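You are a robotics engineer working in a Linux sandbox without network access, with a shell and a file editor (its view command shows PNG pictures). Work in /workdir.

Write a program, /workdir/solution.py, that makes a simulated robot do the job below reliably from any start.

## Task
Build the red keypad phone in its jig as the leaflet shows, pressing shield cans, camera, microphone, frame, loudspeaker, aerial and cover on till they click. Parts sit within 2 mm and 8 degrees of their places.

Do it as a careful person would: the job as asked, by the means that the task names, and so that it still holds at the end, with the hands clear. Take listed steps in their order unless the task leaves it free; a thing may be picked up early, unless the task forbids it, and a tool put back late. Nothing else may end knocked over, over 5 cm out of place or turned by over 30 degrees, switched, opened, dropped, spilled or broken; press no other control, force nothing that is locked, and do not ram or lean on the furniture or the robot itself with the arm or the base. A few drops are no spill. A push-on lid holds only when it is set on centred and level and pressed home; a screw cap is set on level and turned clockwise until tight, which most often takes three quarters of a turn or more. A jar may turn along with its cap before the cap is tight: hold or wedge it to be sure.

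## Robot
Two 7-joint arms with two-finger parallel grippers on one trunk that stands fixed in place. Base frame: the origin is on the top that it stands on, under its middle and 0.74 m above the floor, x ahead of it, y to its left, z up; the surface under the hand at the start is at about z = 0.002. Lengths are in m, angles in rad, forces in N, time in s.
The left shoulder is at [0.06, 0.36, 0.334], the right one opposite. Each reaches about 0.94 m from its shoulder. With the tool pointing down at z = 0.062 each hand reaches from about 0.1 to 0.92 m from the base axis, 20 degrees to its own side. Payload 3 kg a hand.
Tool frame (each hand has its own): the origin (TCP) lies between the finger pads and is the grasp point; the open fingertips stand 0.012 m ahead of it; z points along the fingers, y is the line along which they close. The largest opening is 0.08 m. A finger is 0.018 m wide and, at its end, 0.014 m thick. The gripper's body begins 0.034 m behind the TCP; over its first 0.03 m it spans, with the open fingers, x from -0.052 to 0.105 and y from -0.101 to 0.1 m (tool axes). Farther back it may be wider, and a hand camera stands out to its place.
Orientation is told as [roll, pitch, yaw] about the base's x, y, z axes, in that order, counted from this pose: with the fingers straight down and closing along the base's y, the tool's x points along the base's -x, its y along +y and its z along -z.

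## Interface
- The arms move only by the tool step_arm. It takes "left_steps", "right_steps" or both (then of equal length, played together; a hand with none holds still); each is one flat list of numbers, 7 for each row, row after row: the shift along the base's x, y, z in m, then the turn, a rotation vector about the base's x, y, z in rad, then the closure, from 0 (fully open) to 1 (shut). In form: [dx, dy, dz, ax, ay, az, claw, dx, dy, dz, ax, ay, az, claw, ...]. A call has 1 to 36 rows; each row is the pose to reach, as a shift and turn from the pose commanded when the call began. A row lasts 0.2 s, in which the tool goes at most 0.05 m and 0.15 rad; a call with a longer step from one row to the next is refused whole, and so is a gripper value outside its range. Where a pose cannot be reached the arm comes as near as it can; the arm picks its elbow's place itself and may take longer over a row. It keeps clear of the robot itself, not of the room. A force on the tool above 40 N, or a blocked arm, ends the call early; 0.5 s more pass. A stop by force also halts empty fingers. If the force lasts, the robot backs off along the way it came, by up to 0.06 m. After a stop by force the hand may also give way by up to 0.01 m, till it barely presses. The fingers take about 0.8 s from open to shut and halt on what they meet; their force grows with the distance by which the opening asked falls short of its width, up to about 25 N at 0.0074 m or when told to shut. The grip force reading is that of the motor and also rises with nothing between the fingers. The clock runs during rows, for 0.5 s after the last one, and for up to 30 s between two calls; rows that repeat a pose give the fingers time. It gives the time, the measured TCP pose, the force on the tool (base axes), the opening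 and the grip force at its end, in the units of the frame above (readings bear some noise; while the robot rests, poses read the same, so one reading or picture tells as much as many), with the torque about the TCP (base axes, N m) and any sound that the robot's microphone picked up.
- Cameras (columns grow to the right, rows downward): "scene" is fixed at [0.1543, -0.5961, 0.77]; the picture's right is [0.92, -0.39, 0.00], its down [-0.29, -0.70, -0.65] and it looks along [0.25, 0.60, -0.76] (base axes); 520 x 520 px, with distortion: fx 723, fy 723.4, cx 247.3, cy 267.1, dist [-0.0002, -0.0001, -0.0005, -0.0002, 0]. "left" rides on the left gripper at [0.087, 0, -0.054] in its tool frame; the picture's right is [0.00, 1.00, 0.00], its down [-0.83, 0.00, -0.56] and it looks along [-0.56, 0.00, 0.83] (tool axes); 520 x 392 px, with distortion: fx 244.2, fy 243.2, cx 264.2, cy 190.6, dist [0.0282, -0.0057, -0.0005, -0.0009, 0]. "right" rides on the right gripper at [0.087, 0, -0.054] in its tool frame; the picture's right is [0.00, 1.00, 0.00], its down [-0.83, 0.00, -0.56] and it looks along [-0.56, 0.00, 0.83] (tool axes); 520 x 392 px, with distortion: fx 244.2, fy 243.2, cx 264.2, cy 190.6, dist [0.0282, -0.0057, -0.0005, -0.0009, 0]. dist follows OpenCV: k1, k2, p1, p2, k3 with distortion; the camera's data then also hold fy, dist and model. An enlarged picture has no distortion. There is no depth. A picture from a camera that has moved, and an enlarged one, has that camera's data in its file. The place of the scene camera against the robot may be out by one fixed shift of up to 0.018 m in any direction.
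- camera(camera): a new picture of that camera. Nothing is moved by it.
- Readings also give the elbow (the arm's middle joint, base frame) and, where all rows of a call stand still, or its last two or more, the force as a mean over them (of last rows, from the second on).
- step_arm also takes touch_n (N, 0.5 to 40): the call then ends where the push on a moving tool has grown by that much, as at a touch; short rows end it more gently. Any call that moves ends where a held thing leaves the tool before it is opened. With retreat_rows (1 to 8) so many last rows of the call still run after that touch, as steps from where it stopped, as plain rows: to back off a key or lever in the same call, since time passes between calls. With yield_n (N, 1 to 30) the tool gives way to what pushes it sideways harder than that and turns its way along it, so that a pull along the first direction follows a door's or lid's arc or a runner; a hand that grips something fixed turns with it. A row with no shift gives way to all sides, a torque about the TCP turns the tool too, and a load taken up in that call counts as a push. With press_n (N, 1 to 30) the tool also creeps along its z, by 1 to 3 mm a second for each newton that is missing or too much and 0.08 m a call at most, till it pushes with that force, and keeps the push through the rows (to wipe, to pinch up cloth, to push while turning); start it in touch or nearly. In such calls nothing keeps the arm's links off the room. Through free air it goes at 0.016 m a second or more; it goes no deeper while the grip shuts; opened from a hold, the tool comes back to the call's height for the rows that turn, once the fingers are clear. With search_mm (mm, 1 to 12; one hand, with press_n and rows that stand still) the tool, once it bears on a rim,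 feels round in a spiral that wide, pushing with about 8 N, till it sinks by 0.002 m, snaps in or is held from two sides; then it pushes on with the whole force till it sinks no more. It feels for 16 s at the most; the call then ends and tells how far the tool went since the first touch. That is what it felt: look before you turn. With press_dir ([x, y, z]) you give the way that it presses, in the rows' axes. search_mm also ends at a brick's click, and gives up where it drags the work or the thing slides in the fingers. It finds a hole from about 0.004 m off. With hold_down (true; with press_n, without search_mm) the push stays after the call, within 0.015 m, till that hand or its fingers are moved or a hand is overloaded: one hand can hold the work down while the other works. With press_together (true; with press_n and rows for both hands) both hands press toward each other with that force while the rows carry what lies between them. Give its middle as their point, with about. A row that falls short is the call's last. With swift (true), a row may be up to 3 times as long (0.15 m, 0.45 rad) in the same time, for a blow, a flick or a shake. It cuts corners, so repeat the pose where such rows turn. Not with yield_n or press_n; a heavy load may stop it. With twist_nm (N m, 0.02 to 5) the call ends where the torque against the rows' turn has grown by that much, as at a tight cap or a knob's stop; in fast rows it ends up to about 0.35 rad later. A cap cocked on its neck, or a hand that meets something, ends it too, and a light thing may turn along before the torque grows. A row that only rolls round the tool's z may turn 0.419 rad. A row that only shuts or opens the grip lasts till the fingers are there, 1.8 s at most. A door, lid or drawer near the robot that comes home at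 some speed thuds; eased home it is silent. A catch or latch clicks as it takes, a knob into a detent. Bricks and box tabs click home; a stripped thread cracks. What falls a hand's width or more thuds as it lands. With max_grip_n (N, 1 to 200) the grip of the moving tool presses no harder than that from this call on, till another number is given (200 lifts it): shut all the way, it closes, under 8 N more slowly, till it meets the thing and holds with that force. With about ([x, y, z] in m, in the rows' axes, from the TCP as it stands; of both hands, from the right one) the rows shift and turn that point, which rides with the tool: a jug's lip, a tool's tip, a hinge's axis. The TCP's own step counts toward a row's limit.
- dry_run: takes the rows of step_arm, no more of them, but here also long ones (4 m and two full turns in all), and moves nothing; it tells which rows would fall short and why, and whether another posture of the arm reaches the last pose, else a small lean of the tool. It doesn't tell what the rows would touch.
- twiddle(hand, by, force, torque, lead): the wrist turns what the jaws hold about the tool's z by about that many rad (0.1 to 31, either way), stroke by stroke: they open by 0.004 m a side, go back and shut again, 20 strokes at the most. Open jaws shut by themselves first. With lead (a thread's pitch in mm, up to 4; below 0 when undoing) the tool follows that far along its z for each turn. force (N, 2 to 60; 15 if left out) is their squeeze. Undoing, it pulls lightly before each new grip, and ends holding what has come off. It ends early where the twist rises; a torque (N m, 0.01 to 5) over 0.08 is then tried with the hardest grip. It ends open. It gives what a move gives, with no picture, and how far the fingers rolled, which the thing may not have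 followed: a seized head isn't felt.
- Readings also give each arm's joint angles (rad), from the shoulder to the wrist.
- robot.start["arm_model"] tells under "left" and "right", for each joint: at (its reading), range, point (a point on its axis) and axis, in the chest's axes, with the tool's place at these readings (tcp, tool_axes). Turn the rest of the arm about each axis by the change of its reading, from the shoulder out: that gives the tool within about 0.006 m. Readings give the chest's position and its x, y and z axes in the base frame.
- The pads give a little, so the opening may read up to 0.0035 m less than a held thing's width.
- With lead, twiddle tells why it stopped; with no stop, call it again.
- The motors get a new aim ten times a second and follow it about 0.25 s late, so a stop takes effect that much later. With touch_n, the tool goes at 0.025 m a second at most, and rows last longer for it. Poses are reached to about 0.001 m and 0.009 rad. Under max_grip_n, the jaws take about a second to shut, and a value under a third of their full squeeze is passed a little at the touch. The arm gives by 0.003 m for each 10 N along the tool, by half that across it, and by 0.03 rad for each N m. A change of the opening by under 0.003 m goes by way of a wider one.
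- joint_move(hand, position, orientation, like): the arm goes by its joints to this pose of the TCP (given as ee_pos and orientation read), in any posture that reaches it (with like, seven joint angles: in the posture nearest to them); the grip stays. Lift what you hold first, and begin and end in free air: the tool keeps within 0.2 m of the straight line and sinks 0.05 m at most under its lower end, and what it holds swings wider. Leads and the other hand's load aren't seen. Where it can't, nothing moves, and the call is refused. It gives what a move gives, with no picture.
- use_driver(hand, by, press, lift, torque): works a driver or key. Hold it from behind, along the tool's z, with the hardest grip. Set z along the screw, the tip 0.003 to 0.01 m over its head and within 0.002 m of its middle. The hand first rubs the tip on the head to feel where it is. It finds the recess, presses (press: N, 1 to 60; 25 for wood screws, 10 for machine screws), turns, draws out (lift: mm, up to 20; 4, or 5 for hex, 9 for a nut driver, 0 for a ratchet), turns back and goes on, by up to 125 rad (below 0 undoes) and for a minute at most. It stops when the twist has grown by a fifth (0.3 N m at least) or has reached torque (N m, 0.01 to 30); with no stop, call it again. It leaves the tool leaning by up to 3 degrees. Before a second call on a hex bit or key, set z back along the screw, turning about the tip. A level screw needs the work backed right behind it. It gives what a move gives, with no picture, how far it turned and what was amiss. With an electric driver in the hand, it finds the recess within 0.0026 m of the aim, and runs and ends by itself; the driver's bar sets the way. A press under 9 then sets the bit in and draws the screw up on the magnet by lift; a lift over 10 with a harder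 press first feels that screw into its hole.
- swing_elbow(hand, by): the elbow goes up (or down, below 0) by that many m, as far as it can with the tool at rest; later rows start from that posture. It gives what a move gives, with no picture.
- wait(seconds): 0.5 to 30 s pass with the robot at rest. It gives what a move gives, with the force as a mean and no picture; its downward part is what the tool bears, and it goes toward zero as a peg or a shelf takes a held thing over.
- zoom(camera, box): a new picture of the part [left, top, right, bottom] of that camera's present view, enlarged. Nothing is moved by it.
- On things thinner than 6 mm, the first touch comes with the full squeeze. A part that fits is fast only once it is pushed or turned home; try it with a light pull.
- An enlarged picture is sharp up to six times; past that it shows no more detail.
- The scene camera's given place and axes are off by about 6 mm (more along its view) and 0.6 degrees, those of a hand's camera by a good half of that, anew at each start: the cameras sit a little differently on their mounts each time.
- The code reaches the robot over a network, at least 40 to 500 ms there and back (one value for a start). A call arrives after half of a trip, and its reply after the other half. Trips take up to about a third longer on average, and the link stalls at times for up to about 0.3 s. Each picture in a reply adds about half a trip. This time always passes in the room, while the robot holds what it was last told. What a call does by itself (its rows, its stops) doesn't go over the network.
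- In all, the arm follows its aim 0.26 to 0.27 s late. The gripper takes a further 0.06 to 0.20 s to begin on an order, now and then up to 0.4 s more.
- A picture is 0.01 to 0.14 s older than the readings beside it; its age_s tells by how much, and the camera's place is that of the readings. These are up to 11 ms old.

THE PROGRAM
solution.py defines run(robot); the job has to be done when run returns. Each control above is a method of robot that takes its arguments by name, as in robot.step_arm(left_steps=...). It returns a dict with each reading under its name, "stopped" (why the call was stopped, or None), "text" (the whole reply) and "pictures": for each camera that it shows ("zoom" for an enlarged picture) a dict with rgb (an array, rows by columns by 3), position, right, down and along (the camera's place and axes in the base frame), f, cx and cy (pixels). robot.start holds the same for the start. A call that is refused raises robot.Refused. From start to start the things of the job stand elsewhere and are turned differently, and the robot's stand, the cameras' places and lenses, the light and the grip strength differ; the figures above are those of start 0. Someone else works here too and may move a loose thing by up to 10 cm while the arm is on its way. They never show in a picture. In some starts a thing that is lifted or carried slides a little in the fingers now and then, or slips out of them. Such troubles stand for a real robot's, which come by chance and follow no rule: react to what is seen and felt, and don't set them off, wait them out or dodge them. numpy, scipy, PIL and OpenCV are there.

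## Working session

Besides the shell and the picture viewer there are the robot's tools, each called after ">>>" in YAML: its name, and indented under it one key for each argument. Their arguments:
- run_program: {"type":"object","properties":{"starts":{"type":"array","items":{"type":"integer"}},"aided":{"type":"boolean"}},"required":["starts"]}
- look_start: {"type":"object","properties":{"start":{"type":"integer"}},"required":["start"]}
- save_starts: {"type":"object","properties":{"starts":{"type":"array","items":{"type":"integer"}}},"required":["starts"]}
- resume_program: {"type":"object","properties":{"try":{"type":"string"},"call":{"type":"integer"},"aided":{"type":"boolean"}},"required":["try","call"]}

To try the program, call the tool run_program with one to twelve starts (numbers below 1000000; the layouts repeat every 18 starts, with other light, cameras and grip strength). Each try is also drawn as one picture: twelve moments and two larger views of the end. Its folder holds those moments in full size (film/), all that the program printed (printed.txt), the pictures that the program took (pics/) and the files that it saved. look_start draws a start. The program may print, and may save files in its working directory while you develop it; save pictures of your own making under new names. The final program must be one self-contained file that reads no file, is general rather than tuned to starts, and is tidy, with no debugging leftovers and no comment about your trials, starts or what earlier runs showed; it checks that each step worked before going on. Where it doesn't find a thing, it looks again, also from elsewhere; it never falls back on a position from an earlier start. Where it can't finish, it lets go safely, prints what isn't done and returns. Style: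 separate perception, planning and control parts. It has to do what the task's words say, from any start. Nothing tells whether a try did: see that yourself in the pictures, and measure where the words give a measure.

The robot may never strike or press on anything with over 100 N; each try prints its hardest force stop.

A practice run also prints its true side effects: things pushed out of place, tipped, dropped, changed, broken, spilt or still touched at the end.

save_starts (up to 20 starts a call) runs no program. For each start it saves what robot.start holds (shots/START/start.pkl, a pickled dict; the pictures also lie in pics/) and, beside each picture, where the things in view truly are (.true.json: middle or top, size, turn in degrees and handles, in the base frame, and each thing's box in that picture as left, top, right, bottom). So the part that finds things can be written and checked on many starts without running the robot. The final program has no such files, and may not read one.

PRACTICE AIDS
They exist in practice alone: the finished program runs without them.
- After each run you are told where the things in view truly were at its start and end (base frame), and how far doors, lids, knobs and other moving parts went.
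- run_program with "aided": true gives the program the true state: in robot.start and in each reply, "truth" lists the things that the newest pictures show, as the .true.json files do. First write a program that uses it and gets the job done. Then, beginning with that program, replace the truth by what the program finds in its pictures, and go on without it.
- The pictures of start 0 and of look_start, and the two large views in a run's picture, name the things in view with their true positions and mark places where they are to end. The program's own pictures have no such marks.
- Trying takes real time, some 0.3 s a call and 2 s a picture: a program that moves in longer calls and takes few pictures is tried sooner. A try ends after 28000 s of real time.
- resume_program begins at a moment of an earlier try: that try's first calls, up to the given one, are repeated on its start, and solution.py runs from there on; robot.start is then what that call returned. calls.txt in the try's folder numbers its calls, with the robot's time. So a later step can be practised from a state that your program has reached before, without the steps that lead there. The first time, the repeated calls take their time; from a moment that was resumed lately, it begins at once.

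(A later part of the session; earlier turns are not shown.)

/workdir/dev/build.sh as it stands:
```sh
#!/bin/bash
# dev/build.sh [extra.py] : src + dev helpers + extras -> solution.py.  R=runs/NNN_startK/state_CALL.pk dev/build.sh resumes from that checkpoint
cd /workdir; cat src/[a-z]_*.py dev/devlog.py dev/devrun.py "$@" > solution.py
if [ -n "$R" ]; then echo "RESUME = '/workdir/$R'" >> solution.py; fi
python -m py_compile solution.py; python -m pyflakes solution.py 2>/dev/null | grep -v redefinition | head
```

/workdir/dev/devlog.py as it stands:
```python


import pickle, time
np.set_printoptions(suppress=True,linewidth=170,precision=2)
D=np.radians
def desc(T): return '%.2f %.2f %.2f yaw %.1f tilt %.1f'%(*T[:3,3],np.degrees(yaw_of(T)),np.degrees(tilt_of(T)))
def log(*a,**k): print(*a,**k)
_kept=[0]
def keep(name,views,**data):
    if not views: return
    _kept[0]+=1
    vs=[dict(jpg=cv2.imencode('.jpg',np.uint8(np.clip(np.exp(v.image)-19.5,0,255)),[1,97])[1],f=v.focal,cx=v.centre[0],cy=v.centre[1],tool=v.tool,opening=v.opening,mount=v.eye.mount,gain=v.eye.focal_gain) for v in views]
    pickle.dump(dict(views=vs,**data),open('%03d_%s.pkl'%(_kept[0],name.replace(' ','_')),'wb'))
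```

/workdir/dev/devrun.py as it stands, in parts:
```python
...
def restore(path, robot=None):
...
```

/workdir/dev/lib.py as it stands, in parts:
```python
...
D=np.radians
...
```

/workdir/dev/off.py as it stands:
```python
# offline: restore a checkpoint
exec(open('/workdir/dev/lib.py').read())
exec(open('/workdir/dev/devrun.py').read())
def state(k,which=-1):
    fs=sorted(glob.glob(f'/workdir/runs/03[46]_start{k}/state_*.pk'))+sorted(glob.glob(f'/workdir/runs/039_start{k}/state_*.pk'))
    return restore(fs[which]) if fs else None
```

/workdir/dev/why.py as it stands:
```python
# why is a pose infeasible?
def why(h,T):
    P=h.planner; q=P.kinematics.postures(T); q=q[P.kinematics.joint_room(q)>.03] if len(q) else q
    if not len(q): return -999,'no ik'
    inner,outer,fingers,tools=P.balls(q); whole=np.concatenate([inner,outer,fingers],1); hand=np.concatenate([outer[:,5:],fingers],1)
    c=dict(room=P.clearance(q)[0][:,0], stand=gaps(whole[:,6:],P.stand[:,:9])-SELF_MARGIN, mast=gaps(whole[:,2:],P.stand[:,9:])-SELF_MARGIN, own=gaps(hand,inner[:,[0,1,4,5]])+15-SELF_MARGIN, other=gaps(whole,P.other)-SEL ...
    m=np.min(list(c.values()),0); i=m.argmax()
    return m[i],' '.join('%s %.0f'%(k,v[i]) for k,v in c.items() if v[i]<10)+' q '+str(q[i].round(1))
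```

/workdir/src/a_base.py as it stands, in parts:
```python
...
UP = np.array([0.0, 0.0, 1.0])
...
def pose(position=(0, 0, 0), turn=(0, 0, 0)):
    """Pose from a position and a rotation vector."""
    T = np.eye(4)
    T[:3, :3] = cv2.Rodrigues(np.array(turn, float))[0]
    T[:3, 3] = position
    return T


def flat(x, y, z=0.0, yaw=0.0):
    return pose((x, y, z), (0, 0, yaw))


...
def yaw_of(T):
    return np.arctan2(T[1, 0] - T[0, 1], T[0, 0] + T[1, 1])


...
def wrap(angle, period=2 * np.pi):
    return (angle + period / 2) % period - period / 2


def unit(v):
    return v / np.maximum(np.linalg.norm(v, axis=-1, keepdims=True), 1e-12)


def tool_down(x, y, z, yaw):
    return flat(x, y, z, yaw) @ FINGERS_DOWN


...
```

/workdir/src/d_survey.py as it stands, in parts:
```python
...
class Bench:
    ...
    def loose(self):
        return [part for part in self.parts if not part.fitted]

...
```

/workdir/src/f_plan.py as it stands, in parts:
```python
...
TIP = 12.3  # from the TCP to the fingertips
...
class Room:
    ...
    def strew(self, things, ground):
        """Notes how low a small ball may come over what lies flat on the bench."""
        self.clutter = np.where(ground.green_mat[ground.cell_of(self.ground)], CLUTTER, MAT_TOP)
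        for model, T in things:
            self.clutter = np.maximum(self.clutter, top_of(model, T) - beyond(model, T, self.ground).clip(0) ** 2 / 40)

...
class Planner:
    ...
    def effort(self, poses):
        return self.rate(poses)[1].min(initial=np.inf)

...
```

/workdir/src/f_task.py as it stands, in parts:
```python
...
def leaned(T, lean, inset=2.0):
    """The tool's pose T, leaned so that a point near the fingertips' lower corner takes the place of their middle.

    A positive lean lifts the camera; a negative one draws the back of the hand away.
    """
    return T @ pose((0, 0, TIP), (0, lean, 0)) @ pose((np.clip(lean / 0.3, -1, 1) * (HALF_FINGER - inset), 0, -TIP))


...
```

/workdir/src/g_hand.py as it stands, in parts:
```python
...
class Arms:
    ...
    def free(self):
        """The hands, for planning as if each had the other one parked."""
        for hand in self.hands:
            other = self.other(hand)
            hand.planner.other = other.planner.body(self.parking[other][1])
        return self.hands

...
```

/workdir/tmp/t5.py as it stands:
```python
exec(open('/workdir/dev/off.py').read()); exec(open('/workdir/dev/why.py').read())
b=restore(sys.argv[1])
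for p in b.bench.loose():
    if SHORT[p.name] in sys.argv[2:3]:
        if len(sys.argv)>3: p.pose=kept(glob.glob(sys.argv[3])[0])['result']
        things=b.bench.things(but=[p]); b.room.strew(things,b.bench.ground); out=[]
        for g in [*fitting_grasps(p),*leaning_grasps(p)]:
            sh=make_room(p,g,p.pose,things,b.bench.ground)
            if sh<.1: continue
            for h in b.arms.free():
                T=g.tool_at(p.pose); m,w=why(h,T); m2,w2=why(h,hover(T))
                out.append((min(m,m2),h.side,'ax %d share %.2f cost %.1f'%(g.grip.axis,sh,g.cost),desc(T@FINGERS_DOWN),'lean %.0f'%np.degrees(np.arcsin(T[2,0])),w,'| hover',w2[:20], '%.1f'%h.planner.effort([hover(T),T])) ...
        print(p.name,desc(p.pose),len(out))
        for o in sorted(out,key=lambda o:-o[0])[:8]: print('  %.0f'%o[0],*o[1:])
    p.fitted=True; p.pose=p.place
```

```bash
cd /workdir && cat > tmp/t9.py <<'E'
exec(open('/workdir/dev/off.py').read()); exec(open('/workdir/dev/why.py').read())
b=restore('runs/045_start7/state_0440.pk')
p=b.bench.loose()[0]; p.pose=flat(142.06,275.84,0,D(-143.4))
things=b.bench.things(but=[p]); b.room.strew(things,b.bench.ground)
away=unit(np.array([142.06-60,275.84-360,0])); hands=b.arms.free()
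print('can x axis vs away',np.degrees(wrap(yaw_of(p.pose)-np.arctan2(away[1],away[0]),np.pi)))
for lean in (-.55,-.3,0,.6,.77,.86,.92):
  row=[]
  for turn in range(-60,61,15):
    best=None
    for r in range(90,170,3):
      spot=np.array([60,360,0.3])+away*r
      ok=False
      for hand,side in itertools.product(hands,(-1,1)):
        T=tool_down(*spot+TIP*UP,np.arctan2(away[1],away[0])+D(turn)+np.pi*(lean<=0))
        T=leaned(T,lean,inset=0)@pose((0,side*47,0))
        if hand.planner.effort([T])<np.inf: ok=hand.side[0]+str(side)
      if ok: best='%d%s'%(r,ok); break
    row.append(best)
  print(lean,row)
E
python tmp/t9.py
```

```text
can x axis vs away 82.32382827535186
-0.55 [None, None, None, None, None, None, None, None, None]
-0.3 ['147l-1', '141l-1', '129l-1', '120l-1', '132l1', '120l1', '129l1', '141l1', '147l1']
0 ['153l-1', '150l-1', '141l-1', '135l-1', '147l1', '135l1', '141l1', '150l1', '153l1']
0.6 ['135l1', '123l1', '111l1', '129l1', '147l1', '129l-1', '111l-1', '123l-1', '135l-1']
0.77 ['126l1', '114l1', '105l1', '111l1', '126l1', '114l-1', '105l-1', '114l-1', '126l-1']
0.86 [None, None, None, None, None, None, None, None, None]
0.92 [None, None, None, None, None, None, None, None, None]
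```

View /workdir/runs/046_start7/film.png

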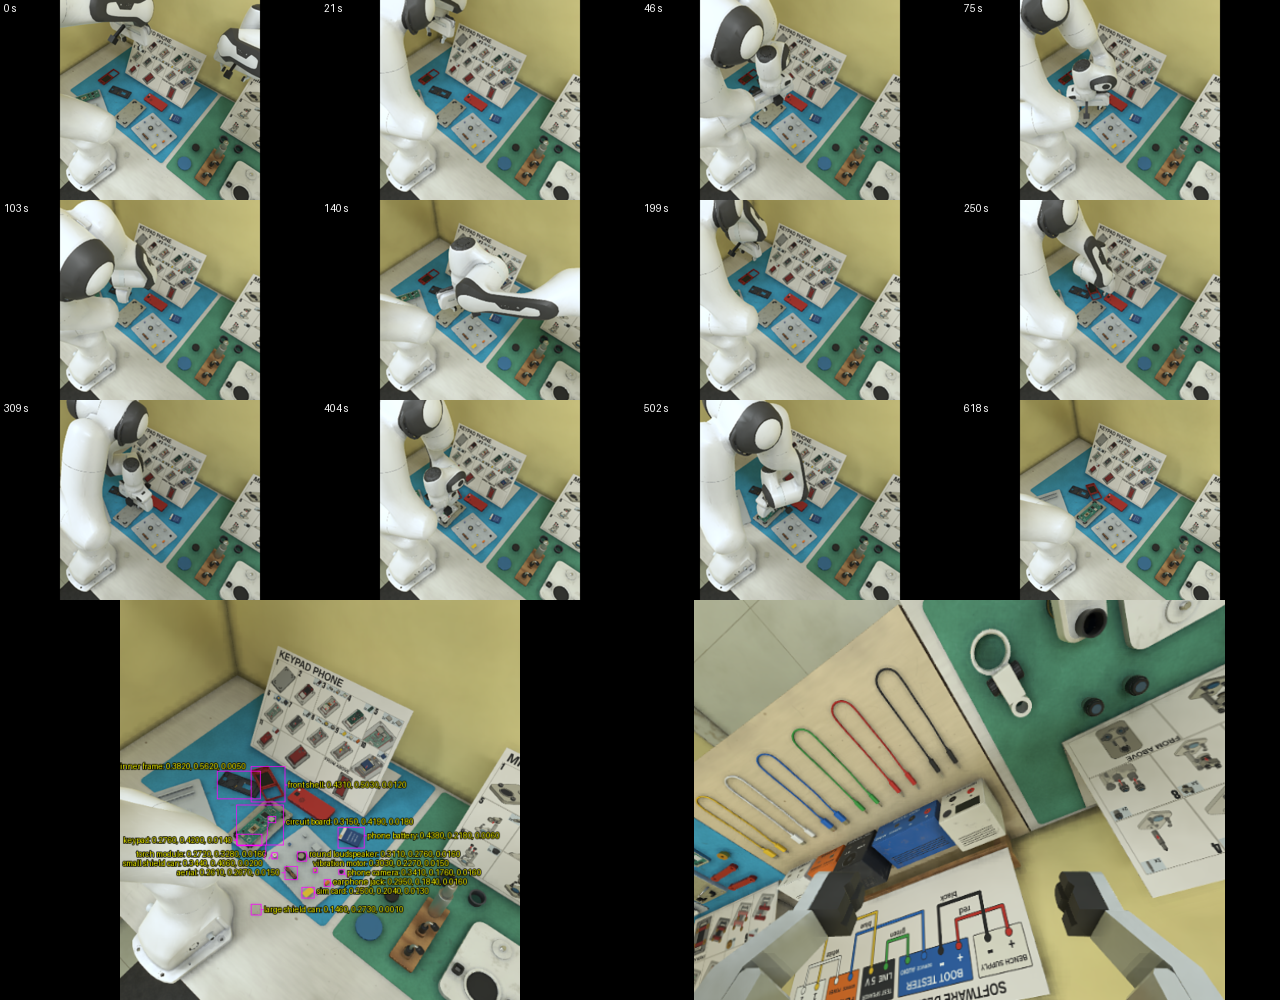

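```bash
cd /workdir && sed -n 1,114p runs/045_start7/printed.txt | cut -c1-200; ls runs/045_start7 | head -40
```

```text
calibrated left 11 ('315.10 420.06 2.00 yaw -90.0 tilt 0.0', 'sup 0.78') [ 2.98  2.2  -0.1 ] [3.12 2.65 1.93] 1.0044 [0.17 0.15 0.2 ]
refused
refused
refused
refused
refused
refused
refused
refused
refused
refused
refused
refused
the right hand finds no way
calibrated right 7 ('314.85 420.02 2.00 yaw -89.8 tilt 0.0', 'sup 0.79') [ 1.75 -0.24  1.9 ] [-0.54 -0.58 -3.5 ] 0.9940 [0.13 0.13 0.11]
== front shell clock 165.0
 -- try front shell true [423 701   6] yaw 90.0 tilt 0 call 118 real 200
  plan front shell 423.59 700.82 2.00 yaw 89.5 tilt 0.0 direct ('left', 0, 'cost 3.4 open 59 turn 0', '0.00 0.00 13.80 yaw -90.0 tilt 0.0')
   steep 0.34 ['0.54', '0.19'] -0.27 0.18 0.00 yaw 0.3 tilt 0.0
   found 423.50 700.58 1.67 yaw 89.7 tilt 0.1 sup 0.75 like 0.97
  plan front shell 423.27 700.56 2.00 yaw 89.7 tilt 0.0 direct ('left', 0, 'cost 1.9 open 59 turn 0', '0.00 0.00 13.80 yaw -90.0 tilt 0.0')
   before grip [-0.05 -0.07 -0.  ] sup 0.80 F 0.2
   held [-0.14 -0.19 -0.19] [ 0.06 -0.02  0.01] sup 0.78 w 53.60
    low None floor 37
refused
refused
      stopped stopped (left hand): the held thing left the tool; the commanded pose is now the measured one at call 142 joint_move
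stopped (left hand): the held thing left the tool; the commanded pose is now the measured one
 -- try front shell true [441 476  13] yaw -84.0 tilt 7 call 144 real 241
  plan front shell 346.93 435.42 11.45 yaw -78.0 tilt 0.0 direct ('left', 0, 'cost 3.3 open 59 turn 0', '0.00 0.00 13.80 yaw -90.0 tilt 0.0')
   steep 0.00 [] -3.46 -2.93 -0.00 yaw -1.6 tilt 0.0
  plan front shell 440.61 477.66 2.00 yaw -85.7 tilt 0.0 direct ('left', 0, 'cost 3.9 open 59 turn 0', '0.00 0.00 13.80 yaw -90.0 tilt 0.0')
   steep 0.20 ['0.49', '0.17', '0.12'] 4.90 0.73 -0.00 yaw 5.0 tilt 0.0
   found 441.64 474.79 6.96 yaw -82.9 tilt 6.2 sup 0.67 like 0.96
  plan front shell 441.64 474.79 6.96 yaw -82.9 tilt 6.2 direct ('left', 0, 'cost 5.2 open 59 turn 0', '0.00 -15.00 13.80 yaw -90.0 tilt 0.0')
   before grip [ 0.05 -1.09 -0.  ] sup 0.54 F 0.1
   held [0.21 0.62 2.17] [-0.61 -1.82  1.4 ] sup 0.73 w 53.80
    low 4 floor 46
refused
   held [-0.01  0.34  0.1 ] [-0.05 -0.34  0.03] sup 0.73 w 53.80
   release at [-0.    0.    2.38] F -0.1
   RESULT front shell [ 0.06 -0.14 -0.48] [-0.19 -0.01 -0.1 ] misfit 0.20 -0.26 sup 0.73 like 0.94
== earpiece clock 281.3
 -- try earpiece true [364 310  15] yaw -100.0 tilt 0 call 194 real 292
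  plan earpiece 363.27 309.53 13.10 yaw -99.9 tilt 0.0 direct ('left', 0, 'cost 5.2 open 20 turn 0', '0.00 -4.80 12.90 yaw -90.0 tilt 0.0')
   steep 0.73 ['0.81', '0.04'] -0.39 0.77 -0.00 yaw -179.8 tilt 0.0
   found 364.36 309.73 13.94 yaw -99.7 tilt 3.1 sup 0.89 like 1.00
  plan earpiece 363.55 309.91 13.10 yaw -99.6 tilt 0.0 direct ('left', 0, 'cost 5.2 open 20 turn 0', '0.00 -4.80 12.90 yaw -90.0 tilt 0.0')
   before grip [-0.12 -0.05 -0.  ] sup 0.91 F -0.4
   held [ 0.17 -0.02  0.68] [-0.21 -0.97 -0.03] sup 0.85 w 14.70
    low 1 floor 37
   held [ 0.01  0.01 -0.19] [ 1.58 -0.5   0.35] sup 0.79 w 14.70
   release at [-0.  -0.   3.6] F 0.0
   host front shell 0.12 0.21 10.00 yaw -0.2 tilt 0.0
   RESULT earpiece [-0.31  0.19  0.13] [ 1.43 -0.4   0.1 ] misfit 0.36 0.26 sup 0.83 like 0.98
== display clock 317.2
 -- try display true [205 594  15] yaw -120.0 tilt 1 call 229 real 316
  plan display 204.61 594.30 13.10 yaw -120.6 tilt 0.0 direct ('left', 1, 'cost 6.3 open 64 turn 0', '0.00 0.00 13.00 yaw 0.0 tilt 0.0')
   steep 0.73 ['0.79', '0.05', '0.05'] 0.13 0.38 -0.00 yaw 0.1 tilt 0.0
   found 204.77 594.05 13.06 yaw -120.4 tilt 1.0 sup 0.87 like 0.98
  plan display 204.75 594.11 13.10 yaw -120.9 tilt 0.0 direct ('left', 1, 'cost 6.3 open 64 turn 0', '0.00 0.00 13.00 yaw 0.0 tilt 0.0')
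   before grip [ 0.27  0.16 -0.  ] sup 0.76 F 0.5
   held [-0.05 -0.07  0.03] [ 1.03 -0.1   0.49] sup 0.75 w 58.50
    low 1 floor 37
   held [-0.07  0.01  0.1 ] [-0.02 -0.03 -0.  ] sup 0.80 w 58.50
   release at [-0.   -0.    6.06] F -0.1
   host front shell 0.26 0.20 10.00 yaw -0.2 tilt 0.0
   RESULT display [0.04 0.1  0.21] [ 0.24 -0.27  0.33] misfit 0.21 0.43 sup 0.91 like 0.95
== keypad clock 367.3
 -- try keypad true [169 523  15] yaw -113.0 tilt 1 call 276 real 348
  plan keypad 169.18 523.26 13.10 yaw -113.6 tilt 0.0 direct ('left', 1, 'cost 10.9 open 52 turn 0', '0.00 0.00 15.00 yaw 0.0 tilt 0.0')
   steep 0.70 ['0.79', '0.15', '0.04'] -0.04 0.08 -0.00 yaw -0.1 tilt 0.0
   found 169.24 523.27 13.15 yaw -113.6 tilt 0.9 sup 0.87 like 0.99
  plan keypad 169.07 523.08 13.10 yaw -113.7 tilt 0.0 direct ('left', 1, 'cost 10.9 open 52 turn 0', '0.00 0.00 15.00 yaw 0.0 tilt 0.0')
   before grip [-0.38  0.18 -0.  ] sup 0.69 F 0.4
   held [ 1.09 -0.51  0.08] [-1.34  0.37 -0.13] sup 0.86 w 46.10
    low 1 floor 37
   held [-0.01  0.02  0.06] [ 0.01 -0.21 -0.06] sup 0.87 w 46.10
   release at [-0.   -0.    5.47] F -0.5
   host front shell 0.22 -0.05 10.00 yaw -0.2 tilt 0.0
   RESULT keypad [-0.27  0.33 -0.04] [ 0.17 -0.03 -0.2 ] misfit 0.48 0.04 sup 0.94 like 0.99
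== circuit board clock 418.4
 -- try circuit board true [241 668  15] yaw -114.0 tilt 1 call 326 real 382
  plan circuit board 240.99 667.40 13.10 yaw -114.5 tilt 0.0 direct ('left', 0, 'cost 3.8 open 55 turn 0', '0.00 0.00 11.80 yaw 90.0 tilt 0.0')
   steep 0.50 ['0.59', '0.04', '0.03'] -0.11 0.30 0.00 yaw -0.0 tilt 0.0
   found 241.29 667.40 13.46 yaw -114.5 tilt 0.9 sup 0.85 like 0.94
  plan circuit board 241.38 667.33 13.10 yaw -114.6 tilt 0.0 direct ('left', 0, 'cost 3.8 open 55 turn 0', '0.00 0.00 11.80 yaw -90.0 tilt 0.0')
   before grip [-0.27 -0.82  0.  ] sup 0.74 F 0.2
   held [0.05 0.61 0.41] [0.89 0.37 0.12] sup 0.80 w 49.60
    low None floor 37
refused
   held [-0.02  0.03  0.05] [-0.04  0.07  0.01] sup 0.80 w 49.60
   release at [-0.   -0.    3.77] F -0.9
   RESULT circuit board [-0.21 -0.21  0.1 ] [-0.06 -0.04 -0.  ] misfit 0.30 0.18 sup 0.80 like 0.93
== small shield can clock 464.4
 -- try small shield can true [348 217  12] yaw -100.0 tilt 0 call 365 real 410
  plan small shield can 347.14 217.39 11.30 yaw -99.1 tilt 0.0 direct ('left', 1, 'cost 3.3 open 18 turn 0', '0.00 0.00 12.70 yaw 0.0 tilt 0.0')
   steep 0.58 ['0.75', '0.10', '0.10'] 0.03 0.75 -0.00 yaw 179.4 tilt 0.0
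   found 347.88 217.21 11.18 yaw -99.9 tilt 1.2 sup 0.88 like 0.99
  plan small shield can 347.96 217.26 11.30 yaw -100.0 tilt 0.0 direct ('left', 1, 'cost 3.3 open 18 turn 0', '0.00 0.00 12.70 yaw 180.0 tilt 0.0')
   before grip [-0.21 -0.02  0.  ] sup 0.90 F 0.4
   held [-0.01 -0.03  0.19] [-0.58 -0.24 -0.66] sup 0.93 w 12.50
    low 1 floor 39
   held [-0.02  0.   -0.01] [-0.42  0.47  0.29] sup 0.92 w 12.50
   release at [-0.    0.    0.12] F 0.1
   host circuit board -0.38 -0.06 15.00 yaw 0.2 tilt 0.0
   host front shell -0.03 0.40 10.00 yaw 0.2 tilt 0.0 sup 0.73 vis 0.36
   RESULT small shield can [-0.21 -0.02  1.07] [ 0.47  0.68 -0.12] misfit 0.20 1.20 sup 0.87 like 1.00
    press z 22.20 F 0.1
      heard snap at call 431 step_arm
    press z 21.10 F -0.4
   host circuit board -0.19 -0.17 15.00 yaw 0.2 tilt 0.0
   host front shell 0.20 0.36 10.00 yaw 0.2 tilt 0.0 sup 0.72 vis 0.36
   RESULT small shield can [-0.16  0.04 -0.12] [ 0.46  0.64 -0.17] misfit 0.17 0.01 sup 0.90 like 1.00
001_calibration_left.pkl
002_calibration_right.pkl
003_found_front_shell.pkl
004_held_front_shell.pkl
005_steep_front_shell.pkl
006_found_front_shell.pkl
007_held_front_shell.pkl
008_held_front_shell.pkl
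009_set_front_shell.pkl
010_found_earpiece.pkl
011_held_earpiece.pkl
012_held_earpiece.pkl
013_set_earpiece.pkl
014_found_display.pkl
015_held_display.pkl
016_held_display.pkl
017_set_display.pkl
018_found_keypad.pkl
019_held_keypad.pkl
020_held_keypad.pkl
021_set_keypad.pkl
022_found_circuit_board.pkl
023_held_circuit_board.pkl
024_held_circuit_board.pkl
025_set_circuit_board.pkl
026_found_small_shield_can.pkl
027_held_small_shield_can.pkl
028_held_small_shield_can.pkl
029_set_small_shield_can.pkl
030_set_small_shield_can.pkl
031_found_large_shield_can.pkl
032_steep_large_shield_can.pkl
033_found_large_shield_can.pkl
034_found_large_shield_can.pkl
035_found_large_shield_can.pkl
036_steep_large_shield_can.pkl
037_found_large_shield_can.pkl
038_found_large_shield_can.pkl
039_found_large_shield_can.pkl
040_found_large_shield_can.pkl
```

```bash
cd /workdir && ls runs/045_start7/film | tail -3; python -c "
from PIL import Image
im=Image.open('runs/045_start7/film.png'); print(im.size); im.crop((120,600,520,1000)).resize((800,800)).save('tmp/a.png')"
```

```text
09_998s.png
10_1266s.png
11_1455s.png
(1280, 1000)
```

View /workdir/tmp/a.png

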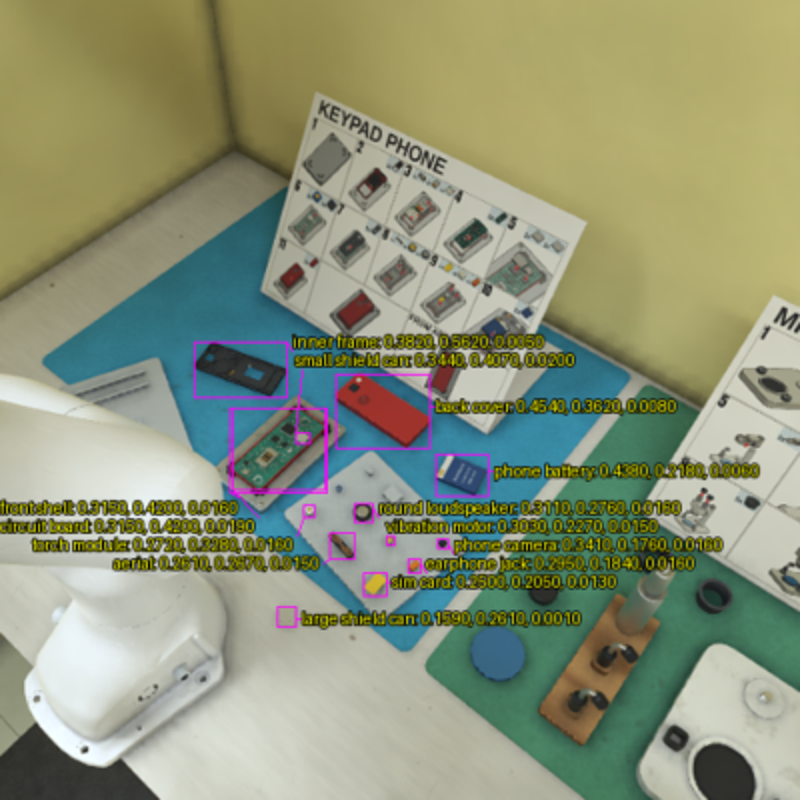

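```bash
cd /workdir
for f in runs/0{3[2-9],4[0-5]}_*/printed.txt; do awk -v f=$f '/^== /{p=$0} /^ -- try/{if(s){print "      next:",$0; s=0}} /^stopped.*held thing left/{print f, p, "|", prev; s=1} /low /{prev=$0}' $f; done | cut -c1-170; echo; grep -c "==" runs/04[015]_*/printed.txt | tr '\n' ' '; echo; grep -h "   held" runs/04[015]_*/printed.txt | awk '{gsub(/[\[\]]/," "); d=sqrt($2*$2+$3*$3+$4*$4); if(d>2.5) print}' | head -20
```

```text
runs/040_start1/printed.txt == earpiece clock 179.8 | 
      next:  -- try earpiece true [370  20  15] yaw -91.0 tilt 0 call 170 real 256
runs/040_start14/printed.txt == display clock 244.9 | 
      next:  -- try display true [348  99   4] yaw 108.0 tilt 180 call 217 real 290
runs/040_start15/printed.txt == front shell clock 117.5 | 
      next:  -- try front shell true [301  77  19] yaw -89.0 tilt 2 call 138 real 232
runs/041_start7/printed.txt == front shell clock 156.4 |     low None floor 37
      next:  -- try front shell true [427 498  12] yaw -47.0 tilt 5 call 137 real 203
runs/041_start9/printed.txt == large shield can clock 416.7 |     low 3 floor 41
      next:  -- try large shield can true [404  31   9] yaw 178.0 tilt 28 call 375 real 368
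runs/045_start10/printed.txt == battery clock 1059.4 |     low 3 floor 49
      next:  -- try battery true [202 -19   5] yaw -91.0 tilt 3 call 899 real 803
runs/045_start7/printed.txt == front shell clock 165.0 |     low None floor 37
      next:  -- try front shell true [441 476  13] yaw -84.0 tilt 7 call 144 real 241

runs/040_start1/printed.txt:2 runs/040_start12/printed.txt:18 runs/040_start14/printed.txt:3 runs/040_start15/printed.txt:18 runs/040_start3/printed.txt:18 runs/040_start4/printed.txt:4 runs/041_start2/printed.txt:18 runs/041_start5/printed.txt:14 runs/041_start6/printed.txt:14 runs/041_start7/printed.txt:7 runs/041_start8/printed.txt:18 runs/041_start9/printed.txt:18 runs/045_start1/printed.txt:18 runs/045_start10/printed.txt:18 runs/045_start11/printed.txt:18 runs/045_start4/printed.txt:8 runs/045_start5/printed.txt:18 runs/045_start7/printed.txt:7 
```

```bash
cd /workdir && dev/build.sh && ls runs/045_start4 | grep -i "large\|state_05" | head -8; python tmp/t5.py runs/045_start4/state_0534.pk lcan "runs/045_start4/*$(ls runs/045_start4 | grep found_large | head -1)"
```

```text
038_found_large_shield_can.pkl
039_found_large_shield_can.pkl
040_found_large_shield_can.pkl
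041_found_large_shield_can.pkl
042_found_large_shield_can.pkl
043_found_large_shield_can.pkl
044_found_large_shield_can.pkl
045_found_large_shield_can.pkl
large shield can 144.00 90.37 4.76 yaw -42.6 tilt 19.3 184
  6 right ax 0 share 0.11 cost 13.4 143.41 86.29 18.65 yaw -127.8 tilt 17.2 lean -15 room 6 q [ 0.5  0.6  0.7  2.4 -0.4  0.5 -2.5] | hover  q [ 0.4  0.6  0.9   3.7
  6 left ax 0 share 0.11 cost 13.4 143.41 86.29 18.65 yaw -127.8 tilt 17.2 lean -15 room 6 q [ 2.3 -1.4 -2.1  2.8 -1.8  1.1 -0.3] | hover  q [-0.1  0.3  1.3   3.8
  4 left ax 0 share 0.19 cost 11.6 142.09 85.32 17.42 yaw -130.1 tilt 9.2 lean -4 room 4 q [ 2.4 -1.7 -2.   2.8 -1.9  1.5 -0.2] | hover  q [-1.8 -0.4  2.8   3.7
  2 left ax 0 share 0.29 cost 10.3 142.53 86.10 16.79 yaw -131.1 tilt 8.1 lean 0 room 2 q [ 2.5 -1.6 -2.   2.8 -1.8  1.5 -0.2] | hover  q [-2.7 -0.1 -2.4   4.7
  2 right ax 0 share 0.29 cost 10.3 142.53 86.10 16.79 yaw -131.1 tilt 8.1 lean 0 room 2 mast 5 q [ 1.3  0.7 -0.   1.9 -2.8 -0.5  0.1] | hover room 9 other 7 q [-2 9.3
  1 right ax 0 share 0.19 cost 11.6 142.09 85.32 17.42 yaw -130.1 tilt 9.2 lean -4 room 1 mast 5 q [ 1.5  0.4 -0.1  2.5  0.7  0.3 -3.2] | hover room 3 q [-2.6 -0.4  7.9
  -10 left ax 1 share 0.14 cost 17.1 141.02 92.35 20.71 yaw -35.5 tilt 45.8 lean 46 room -6 mast -10 q [ 2.6 -1.6 -2.   2.5 -1.1  1.6  1.3] | hover mast 9 q [ 2.6 -1.7  inf
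  -10 right ax 1 share 0.14 cost 17.1 141.02 92.35 20.71 yaw -35.5 tilt 45.8 lean 46 room -6 mast -10 q [-2.3 -0.5 -2.8  2.4  1.6  0.6  0.3] | hover room -10 mast 9 q [  inf
```

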